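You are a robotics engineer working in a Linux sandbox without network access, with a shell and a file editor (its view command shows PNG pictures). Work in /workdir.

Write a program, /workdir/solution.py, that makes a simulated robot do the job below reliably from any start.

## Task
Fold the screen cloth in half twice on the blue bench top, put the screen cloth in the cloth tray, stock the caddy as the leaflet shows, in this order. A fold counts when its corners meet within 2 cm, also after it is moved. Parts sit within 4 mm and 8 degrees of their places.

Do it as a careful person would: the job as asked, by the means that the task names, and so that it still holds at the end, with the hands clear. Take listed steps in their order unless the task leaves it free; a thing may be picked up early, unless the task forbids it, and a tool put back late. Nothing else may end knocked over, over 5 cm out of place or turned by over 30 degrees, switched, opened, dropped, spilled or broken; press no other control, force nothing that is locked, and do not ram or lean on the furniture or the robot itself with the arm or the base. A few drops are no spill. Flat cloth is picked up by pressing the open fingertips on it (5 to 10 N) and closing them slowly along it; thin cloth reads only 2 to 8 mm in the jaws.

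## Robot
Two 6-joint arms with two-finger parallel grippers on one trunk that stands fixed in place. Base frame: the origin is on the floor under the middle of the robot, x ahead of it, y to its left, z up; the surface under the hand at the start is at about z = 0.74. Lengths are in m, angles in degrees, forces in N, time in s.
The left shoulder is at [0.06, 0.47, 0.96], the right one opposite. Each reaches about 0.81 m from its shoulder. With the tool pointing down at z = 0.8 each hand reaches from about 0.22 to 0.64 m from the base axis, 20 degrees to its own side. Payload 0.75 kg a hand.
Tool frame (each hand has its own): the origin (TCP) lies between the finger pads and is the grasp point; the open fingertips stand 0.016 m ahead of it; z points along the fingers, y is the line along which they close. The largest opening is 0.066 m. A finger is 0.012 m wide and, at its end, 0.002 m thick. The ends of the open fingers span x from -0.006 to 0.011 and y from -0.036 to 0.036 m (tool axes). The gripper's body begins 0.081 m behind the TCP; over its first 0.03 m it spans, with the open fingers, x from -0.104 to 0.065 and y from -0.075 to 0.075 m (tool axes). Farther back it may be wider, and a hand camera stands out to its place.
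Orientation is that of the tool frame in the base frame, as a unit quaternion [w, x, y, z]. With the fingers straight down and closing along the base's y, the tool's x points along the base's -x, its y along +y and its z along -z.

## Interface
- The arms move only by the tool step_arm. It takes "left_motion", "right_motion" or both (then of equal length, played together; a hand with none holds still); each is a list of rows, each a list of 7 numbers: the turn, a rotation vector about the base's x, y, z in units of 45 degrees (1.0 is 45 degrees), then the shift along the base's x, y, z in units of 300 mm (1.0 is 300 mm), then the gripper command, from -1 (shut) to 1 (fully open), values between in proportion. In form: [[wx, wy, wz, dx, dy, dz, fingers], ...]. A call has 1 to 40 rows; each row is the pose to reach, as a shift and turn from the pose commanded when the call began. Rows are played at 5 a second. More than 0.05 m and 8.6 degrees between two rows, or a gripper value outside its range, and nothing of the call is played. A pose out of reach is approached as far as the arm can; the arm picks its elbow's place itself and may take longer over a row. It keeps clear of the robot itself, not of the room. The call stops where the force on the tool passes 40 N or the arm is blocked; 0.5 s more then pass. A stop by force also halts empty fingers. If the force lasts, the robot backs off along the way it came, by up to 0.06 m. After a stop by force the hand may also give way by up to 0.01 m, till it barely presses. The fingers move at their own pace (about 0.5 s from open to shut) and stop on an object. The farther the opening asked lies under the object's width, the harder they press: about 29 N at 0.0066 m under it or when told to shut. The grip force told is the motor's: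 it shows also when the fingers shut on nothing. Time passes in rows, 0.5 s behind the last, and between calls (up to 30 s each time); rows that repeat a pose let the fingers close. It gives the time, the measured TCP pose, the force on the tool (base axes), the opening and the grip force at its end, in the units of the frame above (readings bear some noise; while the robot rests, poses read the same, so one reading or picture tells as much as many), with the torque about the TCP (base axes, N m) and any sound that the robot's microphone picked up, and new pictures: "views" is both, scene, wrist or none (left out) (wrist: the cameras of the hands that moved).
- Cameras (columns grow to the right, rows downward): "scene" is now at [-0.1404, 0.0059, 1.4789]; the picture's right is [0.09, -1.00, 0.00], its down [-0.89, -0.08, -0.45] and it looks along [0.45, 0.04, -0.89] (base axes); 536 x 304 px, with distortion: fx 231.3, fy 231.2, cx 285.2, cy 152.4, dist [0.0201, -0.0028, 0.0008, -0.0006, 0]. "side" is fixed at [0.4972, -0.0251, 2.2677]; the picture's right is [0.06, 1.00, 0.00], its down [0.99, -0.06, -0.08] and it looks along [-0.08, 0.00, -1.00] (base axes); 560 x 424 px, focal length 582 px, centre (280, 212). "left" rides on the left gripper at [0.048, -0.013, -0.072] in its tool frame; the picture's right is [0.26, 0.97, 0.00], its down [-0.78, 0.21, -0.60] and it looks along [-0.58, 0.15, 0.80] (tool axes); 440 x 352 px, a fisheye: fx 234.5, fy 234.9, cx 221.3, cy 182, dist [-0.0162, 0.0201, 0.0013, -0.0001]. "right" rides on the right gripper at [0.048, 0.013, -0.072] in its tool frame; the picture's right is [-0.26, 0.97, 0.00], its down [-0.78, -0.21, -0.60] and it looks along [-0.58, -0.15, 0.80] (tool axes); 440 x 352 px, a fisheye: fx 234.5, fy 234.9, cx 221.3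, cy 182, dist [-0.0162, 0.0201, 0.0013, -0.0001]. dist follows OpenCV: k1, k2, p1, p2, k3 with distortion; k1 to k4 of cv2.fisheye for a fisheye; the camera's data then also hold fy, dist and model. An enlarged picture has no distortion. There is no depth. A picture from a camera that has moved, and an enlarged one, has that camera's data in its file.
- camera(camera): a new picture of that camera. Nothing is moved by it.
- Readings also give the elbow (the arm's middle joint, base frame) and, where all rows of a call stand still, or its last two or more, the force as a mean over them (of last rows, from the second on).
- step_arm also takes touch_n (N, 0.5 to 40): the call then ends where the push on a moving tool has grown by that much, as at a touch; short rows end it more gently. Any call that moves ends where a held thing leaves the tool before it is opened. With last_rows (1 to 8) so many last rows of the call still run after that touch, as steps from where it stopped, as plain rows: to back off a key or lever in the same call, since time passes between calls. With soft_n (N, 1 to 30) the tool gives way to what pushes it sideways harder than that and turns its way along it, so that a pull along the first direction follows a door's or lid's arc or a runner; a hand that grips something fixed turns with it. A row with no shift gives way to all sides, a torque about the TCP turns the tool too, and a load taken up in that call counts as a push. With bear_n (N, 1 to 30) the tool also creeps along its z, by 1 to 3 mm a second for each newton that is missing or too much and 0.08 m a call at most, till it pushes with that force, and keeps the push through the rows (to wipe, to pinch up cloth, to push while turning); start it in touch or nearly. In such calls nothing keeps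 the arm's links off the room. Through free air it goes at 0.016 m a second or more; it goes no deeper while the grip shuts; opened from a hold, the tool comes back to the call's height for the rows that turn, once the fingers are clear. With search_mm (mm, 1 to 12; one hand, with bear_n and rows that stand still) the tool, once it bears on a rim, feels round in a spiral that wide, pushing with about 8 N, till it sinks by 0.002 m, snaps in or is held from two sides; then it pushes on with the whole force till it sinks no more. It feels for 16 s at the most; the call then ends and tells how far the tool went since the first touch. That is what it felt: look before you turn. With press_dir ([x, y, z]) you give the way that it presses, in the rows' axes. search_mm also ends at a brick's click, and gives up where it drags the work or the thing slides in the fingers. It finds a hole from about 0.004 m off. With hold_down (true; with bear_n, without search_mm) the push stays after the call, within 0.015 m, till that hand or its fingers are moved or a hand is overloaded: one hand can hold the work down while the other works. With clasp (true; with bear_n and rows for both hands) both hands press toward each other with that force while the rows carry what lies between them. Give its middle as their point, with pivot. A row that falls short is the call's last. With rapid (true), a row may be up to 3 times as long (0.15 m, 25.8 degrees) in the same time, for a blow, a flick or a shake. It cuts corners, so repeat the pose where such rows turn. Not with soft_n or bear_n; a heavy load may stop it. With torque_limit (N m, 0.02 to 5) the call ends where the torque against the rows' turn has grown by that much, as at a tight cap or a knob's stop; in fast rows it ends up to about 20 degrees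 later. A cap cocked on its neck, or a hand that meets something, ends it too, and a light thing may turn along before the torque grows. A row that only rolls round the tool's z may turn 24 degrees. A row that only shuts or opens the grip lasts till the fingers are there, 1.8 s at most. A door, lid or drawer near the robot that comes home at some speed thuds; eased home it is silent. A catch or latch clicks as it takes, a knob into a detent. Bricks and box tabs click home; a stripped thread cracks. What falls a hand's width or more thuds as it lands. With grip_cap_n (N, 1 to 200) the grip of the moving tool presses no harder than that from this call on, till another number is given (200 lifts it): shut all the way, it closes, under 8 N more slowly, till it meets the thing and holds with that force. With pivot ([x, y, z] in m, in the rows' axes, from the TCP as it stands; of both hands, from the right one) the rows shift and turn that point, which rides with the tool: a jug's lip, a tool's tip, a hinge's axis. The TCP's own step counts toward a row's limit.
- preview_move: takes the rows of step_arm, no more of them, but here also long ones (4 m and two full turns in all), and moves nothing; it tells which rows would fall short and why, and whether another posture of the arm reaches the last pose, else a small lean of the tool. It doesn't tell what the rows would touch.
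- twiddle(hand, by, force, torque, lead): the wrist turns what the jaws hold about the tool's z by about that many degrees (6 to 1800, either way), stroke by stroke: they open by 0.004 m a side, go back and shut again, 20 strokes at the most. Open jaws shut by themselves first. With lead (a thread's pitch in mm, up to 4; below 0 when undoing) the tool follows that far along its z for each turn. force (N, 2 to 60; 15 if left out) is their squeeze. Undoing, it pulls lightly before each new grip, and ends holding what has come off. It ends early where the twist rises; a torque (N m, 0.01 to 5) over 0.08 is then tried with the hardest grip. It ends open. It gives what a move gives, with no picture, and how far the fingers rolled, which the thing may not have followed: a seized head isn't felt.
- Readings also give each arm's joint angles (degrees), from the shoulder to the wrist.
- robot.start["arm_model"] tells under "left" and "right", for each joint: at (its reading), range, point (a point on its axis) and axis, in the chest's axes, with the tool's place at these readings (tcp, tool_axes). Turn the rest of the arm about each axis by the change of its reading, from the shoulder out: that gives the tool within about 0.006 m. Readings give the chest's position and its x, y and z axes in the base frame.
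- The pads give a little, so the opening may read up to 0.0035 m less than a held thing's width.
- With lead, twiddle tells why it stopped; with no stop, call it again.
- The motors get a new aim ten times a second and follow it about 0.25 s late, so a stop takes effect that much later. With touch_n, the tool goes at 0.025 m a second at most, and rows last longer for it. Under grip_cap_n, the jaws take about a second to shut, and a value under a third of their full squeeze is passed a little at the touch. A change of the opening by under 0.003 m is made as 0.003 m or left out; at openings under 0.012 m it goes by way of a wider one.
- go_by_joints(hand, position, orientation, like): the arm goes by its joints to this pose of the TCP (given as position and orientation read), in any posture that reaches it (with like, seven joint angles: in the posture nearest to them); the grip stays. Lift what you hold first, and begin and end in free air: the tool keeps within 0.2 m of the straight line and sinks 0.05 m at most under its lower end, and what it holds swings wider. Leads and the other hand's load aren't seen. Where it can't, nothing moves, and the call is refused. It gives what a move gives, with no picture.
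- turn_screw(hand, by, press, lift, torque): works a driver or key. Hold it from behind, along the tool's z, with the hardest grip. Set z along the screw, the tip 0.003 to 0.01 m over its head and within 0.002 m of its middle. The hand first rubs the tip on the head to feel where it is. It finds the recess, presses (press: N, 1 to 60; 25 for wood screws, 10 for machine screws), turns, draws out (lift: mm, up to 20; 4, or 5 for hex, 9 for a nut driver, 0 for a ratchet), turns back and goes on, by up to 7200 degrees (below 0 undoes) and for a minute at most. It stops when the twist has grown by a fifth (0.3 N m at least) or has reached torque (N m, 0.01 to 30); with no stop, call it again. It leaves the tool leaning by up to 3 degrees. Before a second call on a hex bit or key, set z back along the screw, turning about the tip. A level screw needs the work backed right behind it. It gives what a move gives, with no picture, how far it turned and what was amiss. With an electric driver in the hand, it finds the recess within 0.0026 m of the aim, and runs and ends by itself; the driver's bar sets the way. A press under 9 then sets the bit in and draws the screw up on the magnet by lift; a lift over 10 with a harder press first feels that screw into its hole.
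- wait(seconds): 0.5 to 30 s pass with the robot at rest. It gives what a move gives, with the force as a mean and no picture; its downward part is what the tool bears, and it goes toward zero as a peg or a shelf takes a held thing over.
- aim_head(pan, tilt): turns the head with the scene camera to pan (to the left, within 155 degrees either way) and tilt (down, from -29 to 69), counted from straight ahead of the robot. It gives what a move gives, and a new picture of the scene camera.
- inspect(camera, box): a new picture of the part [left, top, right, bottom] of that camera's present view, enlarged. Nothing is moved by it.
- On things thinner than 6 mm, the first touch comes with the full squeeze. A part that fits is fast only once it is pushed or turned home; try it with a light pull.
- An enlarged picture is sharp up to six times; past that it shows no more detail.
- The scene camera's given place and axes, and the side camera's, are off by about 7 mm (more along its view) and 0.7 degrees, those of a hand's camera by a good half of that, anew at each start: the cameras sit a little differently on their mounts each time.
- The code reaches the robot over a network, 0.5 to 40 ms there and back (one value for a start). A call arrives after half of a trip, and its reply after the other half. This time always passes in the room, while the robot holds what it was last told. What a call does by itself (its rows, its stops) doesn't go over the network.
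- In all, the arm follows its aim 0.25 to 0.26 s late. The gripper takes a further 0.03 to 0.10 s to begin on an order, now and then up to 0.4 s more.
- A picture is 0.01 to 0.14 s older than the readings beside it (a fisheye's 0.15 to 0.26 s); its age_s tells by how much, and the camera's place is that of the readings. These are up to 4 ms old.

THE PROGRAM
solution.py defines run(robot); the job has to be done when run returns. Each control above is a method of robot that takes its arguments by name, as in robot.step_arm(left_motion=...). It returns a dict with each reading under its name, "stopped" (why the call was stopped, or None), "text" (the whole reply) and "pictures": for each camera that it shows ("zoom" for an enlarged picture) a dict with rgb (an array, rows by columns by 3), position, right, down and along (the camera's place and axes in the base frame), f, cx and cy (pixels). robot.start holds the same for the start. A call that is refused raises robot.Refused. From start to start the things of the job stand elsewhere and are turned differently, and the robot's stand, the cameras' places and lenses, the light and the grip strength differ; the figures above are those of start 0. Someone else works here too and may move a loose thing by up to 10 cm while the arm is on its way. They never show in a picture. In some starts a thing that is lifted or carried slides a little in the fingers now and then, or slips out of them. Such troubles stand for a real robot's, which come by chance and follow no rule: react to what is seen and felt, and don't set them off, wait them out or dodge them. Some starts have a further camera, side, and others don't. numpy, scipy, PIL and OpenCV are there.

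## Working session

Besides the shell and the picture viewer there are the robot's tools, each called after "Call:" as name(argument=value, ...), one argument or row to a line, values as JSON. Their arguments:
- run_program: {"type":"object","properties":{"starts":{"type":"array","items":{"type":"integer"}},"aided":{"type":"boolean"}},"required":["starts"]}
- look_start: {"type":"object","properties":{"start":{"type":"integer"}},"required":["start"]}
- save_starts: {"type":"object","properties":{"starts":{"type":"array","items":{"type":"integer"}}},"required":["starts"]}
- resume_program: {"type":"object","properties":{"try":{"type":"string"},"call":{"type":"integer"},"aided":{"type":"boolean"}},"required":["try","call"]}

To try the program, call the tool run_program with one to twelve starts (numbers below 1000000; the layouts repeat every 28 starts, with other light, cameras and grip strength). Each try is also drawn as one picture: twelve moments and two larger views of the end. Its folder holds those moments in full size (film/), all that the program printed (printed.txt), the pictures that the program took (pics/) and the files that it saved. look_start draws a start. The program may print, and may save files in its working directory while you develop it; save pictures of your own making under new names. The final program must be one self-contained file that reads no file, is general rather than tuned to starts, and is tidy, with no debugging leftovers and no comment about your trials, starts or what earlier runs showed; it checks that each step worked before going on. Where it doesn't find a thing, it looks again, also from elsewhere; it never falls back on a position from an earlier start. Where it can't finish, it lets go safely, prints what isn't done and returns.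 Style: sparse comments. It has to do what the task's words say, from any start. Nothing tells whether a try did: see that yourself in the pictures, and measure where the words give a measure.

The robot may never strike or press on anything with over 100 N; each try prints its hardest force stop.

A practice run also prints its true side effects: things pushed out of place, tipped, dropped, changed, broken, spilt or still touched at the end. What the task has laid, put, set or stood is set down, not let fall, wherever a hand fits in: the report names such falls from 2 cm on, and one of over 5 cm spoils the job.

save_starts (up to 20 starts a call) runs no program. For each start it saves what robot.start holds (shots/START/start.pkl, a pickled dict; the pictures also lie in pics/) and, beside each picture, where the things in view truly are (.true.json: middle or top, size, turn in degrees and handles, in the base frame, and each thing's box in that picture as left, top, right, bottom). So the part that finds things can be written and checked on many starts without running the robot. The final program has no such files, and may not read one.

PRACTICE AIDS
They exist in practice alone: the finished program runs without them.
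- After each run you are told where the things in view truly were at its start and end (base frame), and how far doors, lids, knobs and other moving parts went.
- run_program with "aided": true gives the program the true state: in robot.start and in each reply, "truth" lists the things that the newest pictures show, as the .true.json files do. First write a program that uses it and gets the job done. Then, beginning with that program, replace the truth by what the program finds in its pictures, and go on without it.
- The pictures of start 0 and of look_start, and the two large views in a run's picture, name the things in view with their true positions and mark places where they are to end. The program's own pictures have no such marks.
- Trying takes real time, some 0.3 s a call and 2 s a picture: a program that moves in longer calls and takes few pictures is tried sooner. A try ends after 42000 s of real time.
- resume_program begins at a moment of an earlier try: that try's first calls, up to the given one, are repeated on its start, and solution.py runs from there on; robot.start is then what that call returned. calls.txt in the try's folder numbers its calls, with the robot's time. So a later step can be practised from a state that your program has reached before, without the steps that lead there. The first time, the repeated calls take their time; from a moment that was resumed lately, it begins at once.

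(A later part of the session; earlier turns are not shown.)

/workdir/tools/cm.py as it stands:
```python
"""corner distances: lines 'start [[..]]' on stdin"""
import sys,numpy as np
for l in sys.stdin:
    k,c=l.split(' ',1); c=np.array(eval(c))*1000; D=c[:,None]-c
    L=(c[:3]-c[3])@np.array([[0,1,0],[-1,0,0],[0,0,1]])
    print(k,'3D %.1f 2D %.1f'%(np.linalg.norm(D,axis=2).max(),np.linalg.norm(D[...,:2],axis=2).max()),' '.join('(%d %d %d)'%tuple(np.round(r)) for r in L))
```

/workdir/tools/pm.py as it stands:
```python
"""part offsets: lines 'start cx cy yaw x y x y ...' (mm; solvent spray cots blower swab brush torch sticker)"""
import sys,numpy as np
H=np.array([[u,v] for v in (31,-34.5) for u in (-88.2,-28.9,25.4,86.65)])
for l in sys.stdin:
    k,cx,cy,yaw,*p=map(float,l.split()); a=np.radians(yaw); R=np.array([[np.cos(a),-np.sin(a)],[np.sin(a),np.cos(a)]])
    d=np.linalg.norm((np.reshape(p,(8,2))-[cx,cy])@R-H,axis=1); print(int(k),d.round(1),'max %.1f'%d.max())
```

Call:
run_program(
  starts=[565,566,567,568,569,570,571,572,573,574,575,576],
)

```text
start 565: the program ran to its end; ended at 486 s after 298 calls; force stops 0; side effects: none; picture: runs/298_start565/film.png
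truly, at the start (base frame, m): screen cloth middle [0.521, -0.015, 0.741], its own corners [[0.369, 0.131, 0.741], [0.374, -0.166, 0.741], [0.672, -0.156, 0.742], [0.665, 0.132, 0.741]], 100% lying open; blue bench top top [0.635, -0.025, 0.74], turned -90.0 degrees; cloth tray inside top [0.485, 0.31, 0.744], turned -90.0 degrees; cleaning caddy middle [0.605, -0.385, 0.754], turned -91.0 degrees; solvent bottle middle [0.486, -0.205, 0.793], turned -89.0 degrees; screen spray middle [0.385, -0.201, 0.794], turned -32.0 degrees; finger cot tube middle [0.404, -0.441, 0.775], turned -43.0 degrees; air blower middle [0.486, -0.333, 0.794], turned 82.0 degrees; swab tube middle [0.344, -0.476, 0.783], turned 170.0 degrees; lens brush middle [0.526, -0.542, 0.78], turned -161.0 degrees; inspection torch middle [0.494, -0.4, 0.782], turned 153.0 degrees; sticker tub middle [0.381, -0.376, 0.769], turned -63.0 degrees; cloth tray middle [0.485, 0.31, 0.752], turned -90.0 degrees
truly, at the end (base frame, m): screen cloth middle [0.485, 0.332, 0.748], its own corners [[0.557, 0.262, 0.747], [0.555, 0.26, 0.756], [0.554, 0.266, 0.76], [0.551, 0.265, 0.745]], 27% lying open; blue bench top top [0.635, -0.025, 0.74], turned -90.0 degrees; cloth tray inside top [0.485, 0.31, 0.744], turned -90.0 degrees; cleaning caddy middle [0.605, -0.385, 0.754], turned -91.0 degrees; solvent bottle middle [0.636, -0.299, 0.798], turned -136.0 degrees; screen spray middle [0.635, -0.356, 0.799], turned -61.0 degrees; finger cot tube middle [0.635, -0.41, 0.78], turned 8.0 degrees; air blower middle [0.635, -0.471, 0.799], turned 14.0 degrees; swab tube middle [0.573, -0.297, 0.788], turned -171.0 degrees; lens brush middle [0.571, -0.355, 0.785], turned -79.0 degrees; inspection torch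 middle [0.571, -0.409, 0.787], turned 150.0 degrees; sticker tub middle [0.57, -0.472, 0.774], turned -80.0 degrees; cloth tray middle [0.485, 0.31, 0.752], turned -90.0 degrees

start 566: the program ran to its end; ended at 476 s after 293 calls; force stops 0; side effects: none; picture: runs/298_start566/film.png
truly, at the start (base frame, m): screen cloth middle [0.444, 0.119, 0.741], its own corners [[0.29, 0.264, 0.741], [0.299, -0.034, 0.741], [0.597, -0.02, 0.742], [0.587, 0.268, 0.741]], 100% lying open; blue bench top top [0.585, 0.075, 0.74], turned -90.0 degrees; cloth tray inside top [0.435, 0.41, 0.744], turned -90.0 degrees; cleaning caddy middle [0.524, -0.254, 0.754], turned -99.0 degrees; solvent bottle middle [0.371, -0.22, 0.793], turned -8.0 degrees; screen spray middle [0.424, -0.088, 0.794], turned -69.0 degrees; finger cot tube middle [0.331, -0.1, 0.775], turned 79.0 degrees; air blower middle [0.31, -0.399, 0.794], turned 13.0 degrees; swab tube middle [0.398, -0.156, 0.783], turned -130.0 degrees; lens brush middle [0.26, -0.294, 0.78], turned 160.0 degrees; inspection torch middle [0.283, -0.069, 0.782], turned -93.0 degrees; sticker tub middle [0.288, -0.167, 0.769], turned 164.0 degrees
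truly, at the end (base frame, m): screen cloth middle [0.429, 0.429, 0.748], its own corners [[0.501, 0.359, 0.746], [0.499, 0.358, 0.756], [0.499, 0.365, 0.759], [0.492, 0.36, 0.745]], 26% lying open; blue bench top top [0.585, 0.075, 0.74], turned -90.0 degrees; cloth tray inside top [0.435, 0.41, 0.744], turned -90.0 degrees; cleaning caddy middle [0.524, -0.254, 0.754], turned -99.0 degrees; solvent bottle middle [0.567, -0.171, 0.798], turned 11.0 degrees; screen spray middle [0.559, -0.23, 0.799], turned -90.0 degrees; finger cot tube middle [0.55, -0.283, 0.78], turned 147.0 degrees; air blower middle [0.54, -0.344, 0.799], turned 12.0 degrees; swab tube middle [0.503, -0.162, 0.788], turned -138.0 degrees; lens brush middle [0.495, -0.22, 0.785], turned 179.0 degrees; inspection torch middle [0.487, -0.274, 0.787], turned -129.0 degrees; sticker tub middle [0.476, -0.334, 0.774], turned 130.0 degrees; cloth tray middle [0.435, 0.41, 0.752], turned -90.0 degrees; red lead middle [0.392, -0.865, 0.742]; red power plug middle [0.54, -0.83, 0.745], turned -90.0 degrees

start 567: the program ran to its end; ended at 439 s after 281 calls; force stops 0; side effects: none; picture: runs/298_start567/film.png
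truly, at the start (base frame, m): screen cloth middle [0.418, 0.014, 0.741], its own corners [[0.25, 0.142, 0.741], [0.289, -0.153, 0.741], [0.584, -0.109, 0.742], [0.545, 0.177, 0.741]], 100% lying open; blue bench top top [0.535, -0.025, 0.74], turned -90.0 degrees; cloth tray inside top [0.385, 0.31, 0.744], turned -90.0 degrees; cleaning caddy middle [0.491, -0.402, 0.754], turned -100.0 degrees; solvent bottle middle [0.251, -0.336, 0.793], turned -157.0 degrees; screen spray middle [0.341, -0.402, 0.794], turned 72.0 degrees; finger cot tube middle [0.331, -0.223, 0.775], turned -139.0 degrees; air blower middle [0.351, -0.326, 0.794], turned -103.0 degrees; swab tube middle [0.206, -0.4, 0.783], turned 161.0 degrees; lens brush middle [0.498, -0.223, 0.78], turned -71.0 degrees; inspection torch middle [0.243, -0.488, 0.782], turned -122.0 degrees; sticker tub middle [0.27, -0.187, 0.769], turned 3.0 degrees; cloth tray middle [0.385, 0.31, 0.752], turned -90.0 degrees
truly, at the end (base frame, m): screen cloth middle [0.382, 0.325, 0.748], its own corners [[0.453, 0.254, 0.747], [0.448, 0.253, 0.755], [0.448, 0.261, 0.76], [0.45, 0.258, 0.745]], 26% lying open; blue bench top top [0.535, -0.025, 0.74], turned -90.0 degrees; cloth tray inside top [0.385, 0.31, 0.744], turned -90.0 degrees; cleaning caddy middle [0.491, -0.402, 0.754], turned -100.0 degrees; solvent bottle middle [0.535, -0.321, 0.798], turned -145.0 degrees; screen spray middle [0.527, -0.378, 0.799], turned 69.0 degrees; finger cot tube middle [0.516, -0.431, 0.78], turned -136.0 degrees; air blower middle [0.508, -0.492, 0.799], turned -131.0 degrees; swab tube middle [0.472, -0.31, 0.788], turned -173.0 degrees; lens brush middle [0.462, -0.367, 0.785], turned -36.0 degrees; inspection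 torch middle [0.454, -0.422, 0.787], turned -110.0 degrees; sticker tub middle [0.444, -0.482, 0.774], turned -53.0 degrees; cloth tray middle [0.385, 0.31, 0.752], turned -90.0 degrees

start 568: the program ran to its end; ended at 488 s after 310 calls; force stops 0; side effects: none; picture: runs/298_start568/film.png
truly, at the start (base frame, m): screen cloth middle [0.482, 0.098, 0.741], its own corners [[0.336, 0.251, 0.741], [0.329, -0.047, 0.741], [0.627, -0.049, 0.742], [0.632, 0.239, 0.741]], 99% lying open; blue bench top top [0.585, 0.075, 0.74], turned -90.0 degrees; cloth tray inside top [0.435, 0.41, 0.744], turned -90.0 degrees; cleaning caddy middle [0.576, -0.251, 0.754], turned -91.0 degrees; solvent bottle middle [0.423, -0.086, 0.793], turned 175.0 degrees; screen spray middle [0.421, -0.44, 0.794], turned -120.0 degrees; finger cot tube middle [0.366, -0.113, 0.775], turned -18.0 degrees; air blower middle [0.34, -0.398, 0.794], turned -88.0 degrees; swab tube middle [0.439, -0.245, 0.783], turned -105.0 degrees; lens brush middle [0.369, -0.183, 0.78], turned 39.0 degrees; inspection torch middle [0.273, -0.37, 0.782], turned 85.0 degrees; sticker tub middle [0.3, -0.183, 0.769], turned -180.0 degrees; cloth tray middle [0.435, 0.41, 0.752], turned -90.0 degrees
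truly, at the end (base frame, m): screen cloth middle [0.431, 0.429, 0.748], its own corners [[0.5, 0.357, 0.747], [0.494, 0.349, 0.757], [0.496, 0.362, 0.758], [0.495, 0.361, 0.745]], 26% lying open; blue bench top top [0.585, 0.075, 0.74], turned -90.0 degrees; cloth tray inside top [0.435, 0.41, 0.744], turned -90.0 degrees; cleaning caddy middle [0.576, -0.251, 0.754], turned -91.0 degrees; solvent bottle middle [0.607, -0.165, 0.798], turned 145.0 degrees; screen spray middle [0.606, -0.223, 0.799], turned -100.0 degrees; finger cot tube middle [0.606, -0.276, 0.78], turned -9.0 degrees; air blower middle [0.606, -0.338, 0.799], turned -89.0 degrees; swab tube middle [0.543, -0.163, 0.788], turned -104.0 degrees; lens brush middle [0.542, -0.222, 0.785], turned 63.0 degrees; inspection torch middle [0.542, -0.276, 0.787], turned 81.0 degrees; sticker tub middle [0.541, -0.335, 0.774], turned 144.0 degrees; cloth tray middle [0.435, 0.41, 0.752], turned -90.0 degrees; red lead middle [0.392, -0.865, 0.742]; red power plug middle [0.54, -0.83, 0.745], turned -90.0 degrees

start 569: the program ran to its end; ended at 448 s after 279 calls; force stops 0; side effects: none; picture: runs/298_start569/film.png
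truly, at the start (base frame, m): screen cloth middle [0.484, 0.059, 0.741], its own corners [[0.342, 0.216, 0.741], [0.327, -0.082, 0.741], [0.625, -0.092, 0.742], [0.638, 0.196, 0.741]], 100% lying open; blue bench top top [0.585, 0.025, 0.74], turned -90.0 degrees; cloth tray inside top [0.435, 0.36, 0.744], turned -90.0 degrees; cleaning caddy middle [0.507, -0.409, 0.754], turned -89.0 degrees; solvent bottle middle [0.352, -0.357, 0.793], turned -1.0 degrees; screen spray middle [0.339, -0.222, 0.794], turned 50.0 degrees; finger cot tube middle [0.291, -0.343, 0.775], turned -10.0 degrees; air blower middle [0.602, -0.226, 0.794], turned 103.0 degrees; swab tube middle [0.274, -0.485, 0.783], turned -42.0 degrees; lens brush middle [0.284, -0.113, 0.78], turned 97.0 degrees; inspection torch middle [0.351, -0.512, 0.782], turned 6.0 degrees; sticker tub middle [0.36, -0.143, 0.769], turned -89.0 degrees; cloth tray middle [0.435, 0.36, 0.752], turned -90.0 degrees
truly, at the end (base frame, m): screen cloth middle [0.437, 0.372, 0.749], its own corners [[0.506, 0.3, 0.747], [0.504, 0.302, 0.757], [0.5, 0.303, 0.76], [0.503, 0.304, 0.745]], 26% lying open; blue bench top top [0.585, 0.025, 0.74], turned -90.0 degrees; cloth tray inside top [0.435, 0.36, 0.744], turned -90.0 degrees; cleaning caddy middle [0.507, -0.409, 0.754], turned -89.0 degrees; solvent bottle middle [0.535, -0.321, 0.798], turned 35.0 degrees; screen spray middle [0.537, -0.379, 0.799], turned 18.0 degrees; finger cot tube middle [0.538, -0.432, 0.78], turned 15.0 degrees; air blower middle [0.54, -0.494, 0.799], turned 75.0 degrees; swab tube middle [0.472, -0.323, 0.788], turned -18.0 degrees; lens brush middle [0.472, -0.38, 0.785], turned 111.0 degrees; inspection torch middle [0.474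, -0.436, 0.787], turned 20.0 degrees; sticker tub middle [0.475, -0.496, 0.774], turned -141.0 degrees; cloth tray middle [0.435, 0.36, 0.752], turned -90.0 degrees; red lead middle [0.392, -0.915, 0.742]

start 570: the program ran to its end; ended at 447 s after 284 calls; force stops 0; side effects: none; picture: runs/298_start570/film.png
truly, at the start (base frame, m): screen cloth middle [0.427, 0.119, 0.741], its own corners [[0.254, 0.241, 0.741], [0.304, -0.053, 0.741], [0.598, 0.002, 0.742], [0.548, 0.286, 0.741]], 100% lying open; blue bench top top [0.585, 0.075, 0.74], turned -90.0 degrees; cloth tray inside top [0.435, 0.41, 0.744], turned -90.0 degrees; cleaning caddy middle [0.546, -0.3, 0.754], turned 111.0 degrees; solvent bottle middle [0.306, -0.212, 0.793], turned 126.0 degrees; screen spray middle [0.442, -0.128, 0.794], turned 157.0 degrees; finger cot tube middle [0.386, -0.201, 0.775], turned 99.0 degrees; air blower middle [0.305, -0.398, 0.794], turned 1.0 degrees; swab tube middle [0.361, -0.3, 0.783], turned -80.0 degrees; lens brush middle [0.324, -0.114, 0.78], turned -101.0 degrees; inspection torch middle [0.319, -0.469, 0.782], turned -78.0 degrees; sticker tub middle [0.269, -0.044, 0.769], turned -130.0 degrees; cloth tray middle [0.435, 0.41, 0.752], turned -90.0 degrees
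truly, at the end (base frame, m): screen cloth middle [0.43, 0.429, 0.748], its own corners [[0.501, 0.357, 0.746], [0.496, 0.355, 0.757], [0.492, 0.362, 0.76], [0.495, 0.36, 0.745]], 26% lying open; blue bench top top [0.585, 0.075, 0.74], turned -90.0 degrees; cloth tray inside top [0.435, 0.41, 0.744], turned -90.0 degrees; cleaning caddy middle [0.546, -0.3, 0.754], turned 111.0 degrees; solvent bottle middle [0.549, -0.392, 0.798], turned 49.0 degrees; screen spray middle [0.528, -0.338, 0.799], turned 131.0 degrees; finger cot tube middle [0.509, -0.287, 0.78], turned 142.0 degrees; air blower middle [0.486, -0.23, 0.799], turned -26.0 degrees; swab tube middle [0.61, -0.37, 0.788], turned -98.0 degrees; lens brush middle [0.589, -0.315, 0.785], turned 152.0 degrees; inspection torch middle [0.569, -0.264, 0.787], turned -56.0 degrees; sticker tub middle [0.547, -0.206, 0.774], turned -164.0 degrees; cloth tray middle [0.435, 0.41, 0.752], turned -90.0 degrees; red lead middle [0.392, -0.865, 0.742]; red power plug middle [0.54, -0.83, 0.745], turned -90.0 degrees

start 571: the program ran to its end; ended at 451 s after 281 calls; force stops 0; side effects: none; picture: runs/298_start571/film.png
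truly, at the start (base frame, m): screen cloth middle [0.395, 0.195, 0.741], its own corners [[0.235, 0.333, 0.741], [0.256, 0.036, 0.741], [0.554, 0.062, 0.742], [0.531, 0.35, 0.741]], 100% lying open; blue bench top top [0.535, 0.175, 0.74], turned -90.0 degrees; cloth tray inside top [0.385, 0.51, 0.744], turned -90.0 degrees; cleaning caddy middle [0.422, -0.049, 0.754], turned -177.0 degrees; solvent bottle middle [0.464, -0.297, 0.793], turned -41.0 degrees; screen spray middle [0.249, -0.109, 0.794], turned -102.0 degrees; finger cot tube middle [0.285, -0.393, 0.775], turned -169.0 degrees; air blower middle [0.25, -0.183, 0.794], turned -151.0 degrees; swab tube middle [0.261, -0.28, 0.783], turned -174.0 degrees; lens brush middle [0.224, -0.006, 0.78], turned 94.0 degrees; inspection torch middle [0.389, -0.315, 0.782], turned -103.0 degrees; sticker tub middle [0.361, -0.199, 0.769], turned 160.0 degrees; cloth tray middle [0.385, 0.51, 0.752], turned -90.0 degrees; pack of surface wipes middle [0.805, 0.375, 0.766], turned -93.0 degrees
truly, at the end (base frame, m): screen cloth middle [0.38, 0.53, 0.748], its own corners [[0.448, 0.456, 0.747], [0.444, 0.453, 0.754], [0.447, 0.462, 0.759], [0.444, 0.458, 0.745]], 26% lying open; blue bench top top [0.535, 0.175, 0.74], turned -90.0 degrees; cloth tray inside top [0.385, 0.51, 0.744], turned -90.0 degrees; cleaning caddy middle [0.422, -0.049, 0.754], turned -177.0 degrees; solvent bottle middle [0.511, -0.076, 0.798], turned -43.0 degrees; screen spray middle [0.452, -0.078, 0.799], turned -120.0 degrees; finger cot tube middle [0.399, -0.081, 0.78], turned -159.0 degrees; air blower middle [0.338, -0.084, 0.799], turned -123.0 degrees; swab tube middle [0.507, -0.01, 0.788], turned 117.0 degrees; lens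 brush middle [0.449, -0.015, 0.785], turned -58.0 degrees; inspection torch middle [0.394, -0.016, 0.787], turned -73.0 degrees; sticker tub middle [0.336, -0.019, 0.774], turned 178.0 degrees; cloth tray middle [0.385, 0.51, 0.752], turned -90.0 degrees; red lead middle [0.342, -0.765, 0.742]; red power plug middle [0.49, -0.73, 0.745], turned -90.0 degrees; red usb plug middle [0.488, -0.8, 0.744], turned -90.0 degrees

start 572: the program ran to its end; ended at 474 s after 288 calls; force stops 0; side effects: none; picture: runs/298_start572/film.png
truly, at the start (base frame, m): screen cloth middle [0.349, 0.152, 0.741], its own corners [[0.192, 0.293, 0.741], [0.207, -0.004, 0.741], [0.505, 0.016, 0.742], [0.488, 0.304, 0.741]], 100% lying open; blue bench top top [0.535, 0.125, 0.74], turned -90.0 degrees; cloth tray inside top [0.385, 0.46, 0.744], turned -90.0 degrees; cleaning caddy middle [0.508, -0.132, 0.754], turned -95.0 degrees; solvent bottle middle [0.233, -0.319, 0.793], turned -108.0 degrees; screen spray middle [0.429, -0.371, 0.794], turned -19.0 degrees; finger cot tube middle [0.327, -0.307, 0.775], turned -68.0 degrees; air blower middle [0.236, -0.238, 0.794], turned 32.0 degrees; swab tube middle [0.372, -0.219, 0.783], turned -176.0 degrees; lens brush middle [0.336, -0.16, 0.78], turned -105.0 degrees; inspection torch middle [0.222, -0.15, 0.782], turned -155.0 degrees; sticker tub middle [0.344, -0.044, 0.769], turned -70.0 degrees; cloth tray middle [0.385, 0.46, 0.752], turned -90.0 degrees
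truly, at the end (base frame, m): screen cloth middle [0.383, 0.471, 0.748], its own corners [[0.458, 0.401, 0.747], [0.454, 0.401, 0.756], [0.452, 0.409, 0.76], [0.452, 0.405, 0.745]], 26% lying open; blue bench top top [0.535, 0.125, 0.74], turned -90.0 degrees; cloth tray inside top [0.385, 0.46, 0.744], turned -90.0 degrees; cleaning caddy middle [0.508, -0.132, 0.754], turned -95.0 degrees; solvent bottle middle [0.546, -0.048, 0.798], turned 179.0 degrees; screen spray middle [0.543, -0.105, 0.799], turned 4.0 degrees; finger cot tube middle [0.536, -0.161, 0.78], turned -48.0 degrees; air blower middle [0.532, -0.22, 0.799], turned 45.0 degrees; swab tube middle [0.481, -0.041, 0.788], turned -169.0 degrees; lens brush middle [0.477, -0.101, 0.785], turned -130.0 degrees; inspection torch middle [0.472, -0.155, 0.787], turned -131.0 degrees; sticker tub middle [0.467, -0.216, 0.774], turned -92.0 degrees; cloth tray middle [0.385, 0.46, 0.752], turned -90.0 degrees; red lead middle [0.342, -0.815, 0.742]; red power plug middle [0.49, -0.78, 0.745], turned -90.0 degrees; red usb plug middle [0.488, -0.85, 0.744], turned -90.0 degrees

start 573: the program ran to its end; ended at 467 s after 306 calls; force stops 0; side effects: none; picture: runs/298_start573/film.png
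truly, at the start (base frame, m): screen cloth middle [0.431, 0.151, 0.741], its own corners [[0.252, 0.264, 0.741], [0.317, -0.027, 0.741], [0.608, 0.043, 0.742], [0.543, 0.324, 0.741]], 100% lying open; blue bench top top [0.535, 0.125, 0.74], turned -90.0 degrees; cloth tray inside top [0.385, 0.46, 0.744], turned -90.0 degrees; cleaning caddy middle [0.472, -0.172, 0.754], turned -92.0 degrees; solvent bottle middle [0.342, -0.077, 0.793], turned -86.0 degrees; screen spray middle [0.337, -0.431, 0.794], turned -49.0 degrees; finger cot tube middle [0.345, -0.168, 0.775], turned -21.0 degrees; air blower middle [0.256, -0.334, 0.794], turned 72.0 degrees; swab tube middle [0.23, -0.096, 0.783], turned 22.0 degrees; lens brush middle [0.288, -0.23, 0.78], turned -86.0 degrees; inspection torch middle [0.328, -0.281, 0.782], turned 94.0 degrees; sticker tub middle [0.421, -0.399, 0.769], turned 11.0 degrees
truly, at the end (base frame, m): screen cloth middle [0.383, 0.488, 0.748], its own corners [[0.449, 0.413, 0.747], [0.445, 0.411, 0.748], [0.445, 0.415, 0.76], [0.447, 0.417, 0.745]], 26% lying open; blue bench top top [0.535, 0.125, 0.74], turned -90.0 degrees; cloth tray inside top [0.385, 0.46, 0.744], turned -90.0 degrees; cleaning caddy middle [0.472, -0.172, 0.754], turned -92.0 degrees; solvent bottle middle [0.506, -0.087, 0.798], turned -70.0 degrees; screen spray middle [0.503, -0.146, 0.799], turned -21.0 degrees; finger cot tube middle [0.501, -0.199, 0.78], turned -5.0 degrees; air blower middle [0.5, -0.259, 0.799], turned 64.0 degrees; swab tube middle [0.442, -0.084, 0.788], turned 53.0 degrees; lens brush middle [0.44, -0.143, 0.785], turned -61.0 degrees; inspection torch middle [0.437, -0.196, 0.787], turned 94.0 degrees; sticker tub middle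 [0.435, -0.257, 0.774], turned 30.0 degrees; cloth tray middle [0.385, 0.46, 0.752], turned -90.0 degrees; red lead middle [0.342, -0.815, 0.742]; red power plug middle [0.49, -0.78, 0.745], turned -90.0 degrees; red usb plug middle [0.488, -0.85, 0.744], turned -90.0 degrees

start 574: the program ran to its end; ended at 494 s after 319 calls; force stops 0; side effects: none; picture: runs/298_start574/film.png
truly, at the start (base frame, m): screen cloth middle [0.368, 0.153, 0.741], its own corners [[0.193, 0.272, 0.741], [0.248, -0.021, 0.741], [0.541, 0.039, 0.742], [0.486, 0.322, 0.741]], 100% lying open; blue bench top top [0.535, 0.125, 0.74], turned -90.0 degrees; cloth tray inside top [0.385, 0.46, 0.744], turned -90.0 degrees; cleaning caddy middle [0.511, -0.208, 0.754], turned -101.0 degrees; solvent bottle middle [0.384, -0.248, 0.793], turned -149.0 degrees; screen spray middle [0.277, -0.182, 0.794], turned -45.0 degrees; finger cot tube middle [0.344, -0.182, 0.775], turned 98.0 degrees; air blower middle [0.362, -0.045, 0.794], turned 105.0 degrees; swab tube middle [0.209, -0.012, 0.783], turned 150.0 degrees; lens brush middle [0.224, -0.096, 0.78], turned -2.0 degrees; inspection torch middle [0.318, -0.275, 0.782], turned 176.0 degrees; sticker tub middle [0.383, -0.396, 0.769], turned -143.0 degrees; leaflet middle [0.724, -0.099, 0.873], turned -86.0 degrees; cloth tray middle [0.385, 0.46, 0.752], turned -90.0 degrees
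truly, at the end (base frame, m): screen cloth middle [0.386, 0.464, 0.748], its own corners [[0.459, 0.396, 0.746], [0.457, 0.392, 0.756], [0.459, 0.406, 0.759], [0.452, 0.397, 0.745]], 26% lying open; blue bench top top [0.535, 0.125, 0.74], turned -90.0 degrees; cloth tray inside top [0.385, 0.46, 0.744], turned -90.0 degrees; cleaning caddy middle [0.511, -0.208, 0.754], turned -101.0 degrees; solvent bottle middle [0.559, -0.128, 0.798], turned -119.0 degrees; screen spray middle [0.545, -0.186, 0.799], turned -68.0 degrees; finger cot tube middle [0.536, -0.239, 0.78], turned 108.0 degrees; air blower middle [0.527, -0.296, 0.799], turned 68.0 degrees; swab tube middle [0.495, -0.115, 0.788], turned 95.0 degrees; lens brush middle [0.482, -0.173, 0.785], turned 68.0 degrees; inspection torch middle [0.473, -0.226, 0.787], turned 170.0 degrees; sticker tub middle [0.463, -0.286, 0.774], turned -131.0 degrees; cloth tray middle [0.385, 0.46, 0.752], turned -90.0 degrees; red lead middle [0.342, -0.815, 0.742]; red power plug middle [0.49, -0.78, 0.745], turned -90.0 degrees; red usb plug middle [0.488, -0.85, 0.744], turned -90.0 degrees

start 575: the program ran to its end; ended at 532 s after 321 calls; force stops 0; side effects: none; picture: runs/298_start575/film.png
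truly, at the start (base frame, m): screen cloth middle [0.467, 0.057, 0.741], its own corners [[0.309, 0.198, 0.741], [0.325, -0.1, 0.741], [0.623, -0.079, 0.742], [0.606, 0.209, 0.741]], 100% lying open; blue bench top top [0.585, 0.025, 0.74], turned -90.0 degrees; cloth tray inside top [0.435, 0.36, 0.744], turned -90.0 degrees; cleaning caddy middle [0.585, -0.282, 0.754], turned -89.0 degrees; solvent bottle middle [0.546, -0.467, 0.793], turned 120.0 degrees; screen spray middle [0.347, -0.14, 0.794], turned -118.0 degrees; finger cot tube middle [0.433, -0.196, 0.775], turned -109.0 degrees; air blower middle [0.339, -0.456, 0.794], turned -77.0 degrees; swab tube middle [0.383, -0.323, 0.783], turned 75.0 degrees; lens brush middle [0.282, -0.282, 0.78], turned -89.0 degrees; inspection torch middle [0.331, -0.317, 0.782], turned 164.0 degrees; sticker tub middle [0.282, -0.205, 0.769], turned 43.0 degrees; leaflet middle [0.766, -0.265, 0.873], turned -90.0 degrees
truly, at the end (base frame, m): screen cloth middle [0.429, 0.369, 0.749], its own corners [[0.502, 0.315, 0.746], [0.513, 0.318, 0.746], [0.51, 0.302, 0.755], [0.496, 0.318, 0.745]], 27% lying open; blue bench top top [0.585, 0.025, 0.74], turned -90.0 degrees; cloth tray inside top [0.435, 0.36, 0.744], turned -90.0 degrees; cleaning caddy middle [0.585, -0.282, 0.754], turned -89.0 degrees; solvent bottle middle [0.613, -0.194, 0.798], turned 116.0 degrees; screen spray middle [0.616, -0.253, 0.799], turned -146.0 degrees; finger cot tube middle [0.615, -0.307, 0.78], turned -89.0 degrees; air blower middle [0.617, -0.368, 0.799], turned -119.0 degrees; swab tube middle [0.549, -0.195, 0.788], turned 80.0 degrees; lens brush middle [0.55, -0.254, 0.785], turned -55.0 degrees; inspection torch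 middle [0.553, -0.308, 0.787], turned 153.0 degrees; sticker tub middle [0.553, -0.369, 0.774], turned 4.0 degrees; cloth tray middle [0.435, 0.36, 0.752], turned -90.0 degrees; red lead middle [0.392, -0.915, 0.742]

start 576: the program ran to its end; ended at 480 s after 325 calls; force stops 0; side effects: none; picture: runs/298_start576/film.png
truly, at the start (base frame, m): screen cloth middle [0.413, 0.089, 0.741], its own corners [[0.252, 0.225, 0.741], [0.276, -0.071, 0.741], [0.573, -0.042, 0.742], [0.548, 0.245, 0.741]], 100% lying open; blue bench top top [0.585, 0.075, 0.74], turned -90.0 degrees; cloth tray inside top [0.435, 0.41, 0.744], turned -90.0 degrees; cleaning caddy middle [0.533, -0.368, 0.754], turned 97.0 degrees; solvent bottle middle [0.293, -0.338, 0.793], turned -163.0 degrees; screen spray middle [0.26, -0.239, 0.794], turned -27.0 degrees; finger cot tube middle [0.279, -0.181, 0.775], turned -73.0 degrees; air blower middle [0.379, -0.098, 0.794], turned 19.0 degrees; swab tube middle [0.403, -0.449, 0.783], turned -125.0 degrees; lens brush middle [0.349, -0.46, 0.78], turned -29.0 degrees; inspection torch middle [0.447, -0.131, 0.782], turned 4.0 degrees; sticker tub middle [0.381, -0.336, 0.769], turned -53.0 degrees; cloth tray middle [0.435, 0.41, 0.752], turned -90.0 degrees
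truly, at the end (base frame, m): screen cloth middle [0.434, 0.429, 0.748], its own corners [[0.501, 0.354, 0.747], [0.494, 0.351, 0.756], [0.493, 0.356, 0.76], [0.5, 0.359, 0.745]], 26% lying open; blue bench top top [0.585, 0.075, 0.74], turned -90.0 degrees; cloth tray inside top [0.435, 0.41, 0.744], turned -90.0 degrees; cleaning caddy middle [0.533, -0.368, 0.754], turned 97.0 degrees; solvent bottle middle [0.512, -0.46, 0.798], turned 119.0 degrees; screen spray middle [0.506, -0.4, 0.799], turned -68.0 degrees; finger cot tube middle [0.5, -0.348, 0.78], turned -60.0 degrees; air blower middle [0.494, -0.287, 0.799], turned 22.0 degrees; swab tube middle [0.577, -0.451, 0.788], turned -123.0 degrees; lens brush middle [0.571, -0.394, 0.785], turned -93.0 degrees; inspection torch middle [0.564, -0.34, 0.787], turned -19.0 degrees; sticker tub middle [0.556, -0.279, 0.774], turned -57.0 degrees; cloth tray middle [0.435, 0.41, 0.752], turned -90.0 degrees; red lead middle [0.392, -0.865, 0.742]; red power plug middle [0.54, -0.83, 0.745], turned -90.0 degrees
```

```bash
cd /workdir && python3 tools/cm.py <<'E'
565 [[0.557, 0.262, 0.747], [0.555, 0.26, 0.756], [0.554, 0.266, 0.76], [0.551, 0.265, 0.745]]
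566 [[0.501, 0.359, 0.746], [0.499, 0.358, 0.756], [0.499, 0.365, 0.759], [0.492, 0.36, 0.745]]
567 [[0.453, 0.254, 0.747], [0.448, 0.253, 0.755], [0.448, 0.261, 0.76], [0.45, 0.258, 0.745]]
568 [[0.5, 0.357, 0.747], [0.494, 0.349, 0.757], [0.496, 0.362, 0.758], [0.495, 0.361, 0.745]]
569 [[0.506, 0.3, 0.747], [0.504, 0.302, 0.757], [0.5, 0.303, 0.76], [0.503, 0.304, 0.745]]
570 [[0.501, 0.357, 0.746], [0.496, 0.355, 0.757], [0.492, 0.362, 0.76], [0.495, 0.36, 0.745]]
571 [[0.448, 0.456, 0.747], [0.444, 0.453, 0.754], [0.447, 0.462, 0.759], [0.444, 0.458, 0.745]]
572 [[0.458, 0.401, 0.747], [0.454, 0.401, 0.756], [0.452, 0.409, 0.76], [0.452, 0.405, 0.745]]
573 [[0.449, 0.413, 0.747], [0.445, 0.411, 0.748], [0.445, 0.415, 0.76], [0.447, 0.417, 0.745]]
574 [[0.459, 0.396, 0.746], [0.457, 0.392, 0.756], [0.459, 0.406, 0.759], [0.452, 0.397, 0.745]]
575 [[0.502, 0.315, 0.746], [0.513, 0.318, 0.746], [0.51, 0.302, 0.755], [0.496, 0.318, 0.745]]
576 [[0.501, 0.354, 0.747], [0.494, 0.351, 0.756], [0.493, 0.356, 0.76], [0.5, 0.359, 0.745]]
E
python3 tools/pm.py <<'E'
565 605 -385 -91 636 -299 635 -356 635 -410 635 -471 573 -297 571 -355 571 -409 570 -472
566 524 -254 -99 567 -171 559 -230 550 -283 540 -344 503 -162 495 -220 487 -274 476 -334
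567 491 -402 -100 535 -321 527 -378 516 -431 508 -492 472 -310 462 -367 454 -422 444 -482
568 576 -251 -91 607 -165 606 -223 606 -276 606 -338 543 -163 542 -222 542 -276 541 -335
569 507 -409 -89 535 -321 537 -379 538 -432 540 -494 472 -323 472 -380 474 -436 475 -496
570 546 -300 111 549 -392 528 -338 509 -287 486 -230 610 -370 589 -315 569 -264 547 -206
571 422 -49 -177 511 -76 452 -78 399 -81 338 -84 507 -10 449 -15 394 -16 336 -19
572 508 -132 -95 546 -48 543 -105 536 -161 532 -220 481 -41 477 -101 472 -155 467 -216
573 472 -172 -92 506 -87 503 -146 501 -199 500 -259 442 -84 440 -143 437 -196 435 -257
574 511 -208 -101 559 -128 545 -186 536 -239 527 -296 495 -115 482 -173 473 -226 463 -286
575 585 -282 -89 613 -194 616 -253 615 -307 617 -368 549 -195 550 -254 553 -308 553 -369
576 533 -368 97 512 -460 506 -400 500 -348 494 -287 577 -451 571 -394 564 -340 556 -279
E
wc -c runs/298_*/printed.txt; tail -c 9000 solution.py
```

```text
565 3D 15.3 2D 6.7 (3 6 2) (5 4 11) (-1 3 15)
566 3D 16.4 2D 9.1 (1 9 1) (2 7 11) (-5 7 14)
567 3D 15.6 2D 8.6 (4 3 2) (5 -2 10) (-3 -2 15)
568 3D 17.0 2D 13.2 (4 5 2) (12 -1 12) (-1 1 13)
569 3D 15.3 2D 6.7 (4 3 2) (2 1 12) (1 -3 15)
570 3D 17.4 2D 10.3 (3 6 1) (5 1 12) (-2 -3 15)
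571 3D 14.9 2D 9.5 (2 4 2) (5 0 9) (-4 3 14)
572 3D 16.4 2D 10.0 (4 6 2) (4 2 11) (-4 0 15)
573 3D 15.3 2D 6.3 (4 2 2) (6 -2 3) (2 -2 15)
574 3D 18.1 2D 14.1 (1 7 1) (5 5 11) (-9 7 14)
575 3D 23.5 2D 21.3 (3 6 1) (0 17 1) (16 14 10)
576 3D 16.8 2D 10.0 (5 1 2) (8 -6 11) (3 -7 15)
565 [2.3 1.6 1.1 1.3 1.2 0.5 1.2 1.4] max 2.3
566 [1.6 0.3 1.1 1.1 0.9 0.6 1.1 0.4] max 1.6
567 [1.9 1.  1.8 1.7 0.9 0.5 1.7 2.1] max 2.1
568 [2.3 1.5 1.1 0.5 0.8 0.5 1.  2.3] max 2.3
569 [1.6 0.7 1.9 1.2 1.9 0.7 1.5 1. ] max 1.9
570 [1.5 0.6 1.1 0.2 0.2 0.6 0.1 0.8] max 1.5
571 [1.  0.7 0.8 1.  1.3 2.  0.8 2.3] max 2.3
572 [1.3 1.8 1.2 1.2 0.3 1.2 0.9 1.1] max 1.8
573 [2.1 2.1 1.2 0.7 1.9 1.8 0.4 0.6] max 2.1
574 [1.  2.  0.6 3.6 1.  0.7 0.8 2.4] max 3.6
575 [1.6 0.7 1.4 0.5 0.6 0.3 2.1 1. ] max 2.1
576 [1.2 0.5 1.7 2.6 1.  1.5 1.4 1.4] max 2.6
0 runs/298_start565/printed.txt
0 runs/298_start566/printed.txt
0 runs/298_start567/printed.txt
0 runs/298_start568/printed.txt
0 runs/298_start569/printed.txt
0 runs/298_start570/printed.txt
0 runs/298_start571/printed.txt
0 runs/298_start572/printed.txt
0 runs/298_start573/printed.txt
0 runs/298_start574/printed.txt
0 runs/298_start575/printed.txt
0 runs/298_start576/printed.txt
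0 total
ls up, after a low sweep toward it."""
    def finger(back, height):
        return overhead(rig, frame, *(corner - 0.004 - back * np.array([1, 0.4])), floor + height)
    go(rig, {"left": finger(sweep, 0.05)}, {"left": 0.0})
    go(rig, {"left": [finger(sweep, 0.028), finger(0.9 * sweep, 0.014), finger(0, 0.011)]}, pace=0.006)
    rig.press({"left": finger(0, 0.005)}, 4)
    go(rig, {"left": raised(rig.pose("left"), 0.04)}, pace=0.012)


def trailing(packet, goal, share):
    """The packet's frame on its way to the goal, drawn crease first, so that its open end follows without skidding."""
    ahead, aside = goal.local(packet.xy(0.074)) - [0.074, 0]
    points = np.array([packet.xy(0.074), packet.xy(0.074 - max(0.06, 0.85 * aside)), goal.xy(0.074 + min(ahead, 0.18)), goal.xy(0.074)])
    while len(points) > 2:
        points = points[:-1] + share * np.diff(points, axis=0)
    way = points[0] - points[1]
    return Frame(points[0] - share * way - 0.074 * unit(way), bearing(way))


def take_packet(rig, packet, gap=0.04, t=0.009):
    """Grips the packet by its last crease; False if it is not there."""
    go(rig, {"left": across(rig, packet, -0.064, t, 0.06)}, {"left": gap}, rest=2)
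    rim = rim_in(rig.wrist("left"), packet)
    beyond = edge_near(rim, [-0.072, t], -U, 0.02)
    if beyond is None or abs(beyond) > 0.025:
        return False
    straddle(rig, packet, across, -0.072 - beyond, t, -1, gap, 5, 5, 0.009)
    close_by(rig, packet.u, gap, 0.02, 1, 0.006, 10)
    return rig.gap("left") > 0.002


def draw_packet(rig, packet, goal):
    """Draws the held packet to the goal and lets it go; gives its frame as far as it got."""
    hold = packet.local(tip_of(rig.pose("left")))
    frames = [trailing(packet, goal, share) for share in np.linspace(0, 1, 21)]
    gone = np.cumsum(norm(np.diff([f.xy(*hold) for f in frames], axis=0)))
    heights = np.minimum(np.interp(gone, [0, 0.015, 0.04, 0.1, 0.2], [0.008, 0.025, 0.037, 0.046, 0.052]),
                         np.interp(gone[-1] - gone, [0, 0.04, 0.08], [0.021, 0.043, 0.052]))
    poses = [across(rig, f, hold[0] + 0.4 * max(0, z - 0.02), hold[1], z, min(38, 12 + 1200 * way)) for f, way, z in zip(frames[1:], gone, heights)]
    for stretch in (poses[:9], poses[9:]):
        rig.move({"left": stretch}, pace=0.012)
        if rig.gap("left") < 0.001:
            return min(frames, key=lambda frame: norm(frame.xy(*hold) - tip_of(rig.pose("left"))[:2]))
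    rig.grip({"left": 0.02}, rows=2, rest=1, grip_cap_n=200)
    go(rig, {"left": [across(rig, goal, hold[0] - s, hold[1], z, 38) for s, z in ((0.022, 0.028), (0.035, 0.07))]}, {"left": 0.036}, pace=0.008)
    return goal


def put_in_tray(rig, bench, packet):
    """Gives the packet's frame once it is seen to lie in the tray."""
    for _ in range(5):
        park(rig, "left")
        bench.see_tray()
        packet = see_packet(rig, packet)
        if np.abs(bench.tray.local(packet.origin)).max() < 0.04:
            return packet
        go(rig, {"left": across(rig, packet, -0.064, 0.02, 0.15)}, {"left": 0.04}, grip_cap_n=200)
        if take_packet(rig, packet):
            packet = draw_packet(rig, packet, Frame(bench.tray.xy(0, 0.014), bench.tray.angle - 90))
        else:
            rig.grip({"left": 0.04}, rest=1, grip_cap_n=200)
    raise Failed("the folded cloth could not be brought into the tray")


def layer_corners(view, frame, z, corner, step=0.00025):
    """How far the whole cloth reaches near a corner, and its top layer, which ends at the first sharp line."""
    places = corner + np.stack(np.meshgrid(*[np.arange(-0.05, 0.03, step)] * 2), -1)
    rgb = sample(view.rgb, view.pixel(at(frame.xy(places[..., 0], places[..., 1]), BENCH + z)))
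    light, cloth, sharp = np.log(rgb[..., :2].sum(-1) + 20), grown(grown(yellow(blur(rgb, 2)), -2), 2), 0
    for angle in range(0, 180, 12):
        a, b = np.moveaxis(spun(np.stack(np.meshgrid(*[np.arange(-14, 15)] * 2), -1), angle), -1, 0)
        kernel = a * np.exp(-a * a / 3.5 - b * b / 72)
        sharp = np.maximum(sharp, np.abs(cv2.filter2D(light - blur(light, 5), -1, 2 * kernel / np.abs(kernel).sum())))
    if cloth.mean() < 0.03:
        return None
    top = places[grown(largest(grown(cloth & (sharp < max(0.025, 3 * np.median(sharp[cloth]))), -5)), 5)]
    cloth = places[cloth]
    return cloth[cloth.sum(1) > cloth.sum(1).max() - 0.014].max(0) - 0.001, top[top.sum(1).argmax()] + 0.0025


def see_corners(rig, frame, floor, corner):
    """The packet's open corner and that of its top layer, seen from outside."""
    for _ in range(3):
        s, t = frame.local(frame.xy(*corner + 0.028) + 0.048 * toward(overhead(rig, frame, *corner, 0)[3]))
        go(rig, {"left": overhead(rig, frame, s, t, floor + 0.062)}, {"left": FULL_GAP}, rest=2)
        view = rig.wrist("left")
        pixels = view.pixel(at(frame.xy(*around(corner - 0.01, 0.04)[:, :2].T), BENCH + floor + 0.014)).clip(0, view.size - 1)
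        found = layer_corners(rig.wrist("left", np.r_[pixels.min(0), pixels.max(0)]), frame, floor + 0.014, corner)
        if found is not None and np.abs(found[0] - corner).max() < 0.022:
            return found
        corner = corner - 0.03 if found is None else found[0]
    raise Failed("the folded cloth's corner is not to be seen")


def draw_top(rig, frame, floor, corner, top):
    """Pinches the top layer alone at its corner and lays that on the others, following them as they slide."""
    def fingers(s, t, z):
        return {"left": across(rig, frame, s, t - 0.022, floor + z, 2)}
    gap = 0.038
    s, t = top[0] + 0.004 - gap / 2, top[1]
    go(rig, fingers(s, t, 0.05), {"left": gap})
    touch_down(rig, fingers(s, t, 0.004), gap, 3)
    close_by(rig, -frame.u, gap, 0.018)
    rig.move(fingers(frame.local(tip_of(rig.pose("left")))[0], t, 0.022), pace=0.005)
    for z in (0.02, 0.018, 0.011):
        slid = edge_near(rim_in(rig.wrist("left"), frame, pale if floor else blue, floor + 0.004), corner - 0.036 * V, U, 0.014)
        s, t = corner[0] - 0.031 + (slid or 0), corner[1] - 0.002
        rig.move(fingers(s, t, z), pace=0.005)
    rig.move(fingers(s + 0.012, t, 0.012), {"left": 0.024}, pace=0.003, grip_cap_n=200)
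    together(rig, [fingers(s + 0.022, t, 0.013), fingers(s + 0.022, t, 0.05)], pace=0.006)


def even_up(rig, frame, floor, corner, overhang=None):
    """Lays the top layer's corner flat on the others; gives the open corner and its overhang.

    The third layer may overhang the lower two and hide them; where that is not given, corner tells where they end.
    """
    rim, top = see_corners(rig, frame, floor, corner)
    for sweep, limit, last in ((0, 0.0135 if floor else 0.016, False), (0.03, 0.018, False), (0.03, 0.024, True)):
        flatten(rig, frame, floor, top, sweep)
        rim, top = see_corners(rig, frame, floor, rim)
        if overhang is None:
            overhang = np.clip(rim[0] - corner[0], 0, 0.014)
        goal = rim - [0.7 * overhang, 0.005]
        if norm(top - goal) < limit:
            return rim, overhang
        if last:
            raise Failed("the folded cloth's corners do not meet")
        draw_top(rig, frame, floor, goal, top)
        rim, top = see_corners(rig, frame, floor, rim)


def let_go(rig):
    """Lowers what the hands still hold till it rests, opens them and takes them away."""
    for hand in HANDS:
        if rig.arms[hand].order < 0.005 < 5 * rig.gap(hand):
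            pose = rig.pose(hand)
            rig.move({hand: raised(pose, min(0, BENCH + 0.03 - pose[2]))}, pace=0.005, touch_n=8)
    rig.grip({hand: max(0.03, min(FULL_GAP, rig.gap(hand) + 0.01)) for hand in HANDS}, rows=3, rest=1, grip_cap_n=200)
    for hand in HANDS:
        pose = rig.pose(hand)
        rig.move({hand: [raised(pose, max(0, BENCH + 0.21 - pose[2])), PARK[hand]]})


def do_cloth(rig, bench, undone):
    line, span, frame = take_cloth(rig, bench)
    lay_strip(rig, line, span, frame)
    corner = fold_strip(rig, frame)
    flatten(rig, frame, 0.0, corner - [0.007, 0.004], 0.018)
    corner, overhang = even_up(rig, frame, 0.0, corner)
    undone.pop(0)
    frame = put_in_tray(rig, bench, Frame(frame.xy(*corner - 0.074), frame.angle))
    even_up(rig, frame, TRAY_FLOOR, np.array([0.074, 0.068]), 0.6 * overhang)
    park(rig, "left")
    undone.pop(0)


def run(robot):
    rig = Rig(robot)
    bench = Bench(rig)
    undone = ["folding the cloth", "putting it in the tray"] + ["stocking the " + part.name for part in PARTS]
    try:
        park(rig, *HANDS)
        for hand, side in (("right", -1), ("left", 1)):
            calibrate(rig, hand, side)
        bench.see_tray()
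        bench.survey()
        park(rig, "right")
        do_cloth(rig, bench, undone)
        bench.survey()
        for part in PARTS:
            Errand(bench, part).persist(Errand.insert)
            undone.pop(0)
        park(rig, "right")
    except (Failed, robot.Refused) as trouble:
        print(f"Stopped: {trouble}. Not done: {', '.join(undone)}.")
        let_go(rig)
```

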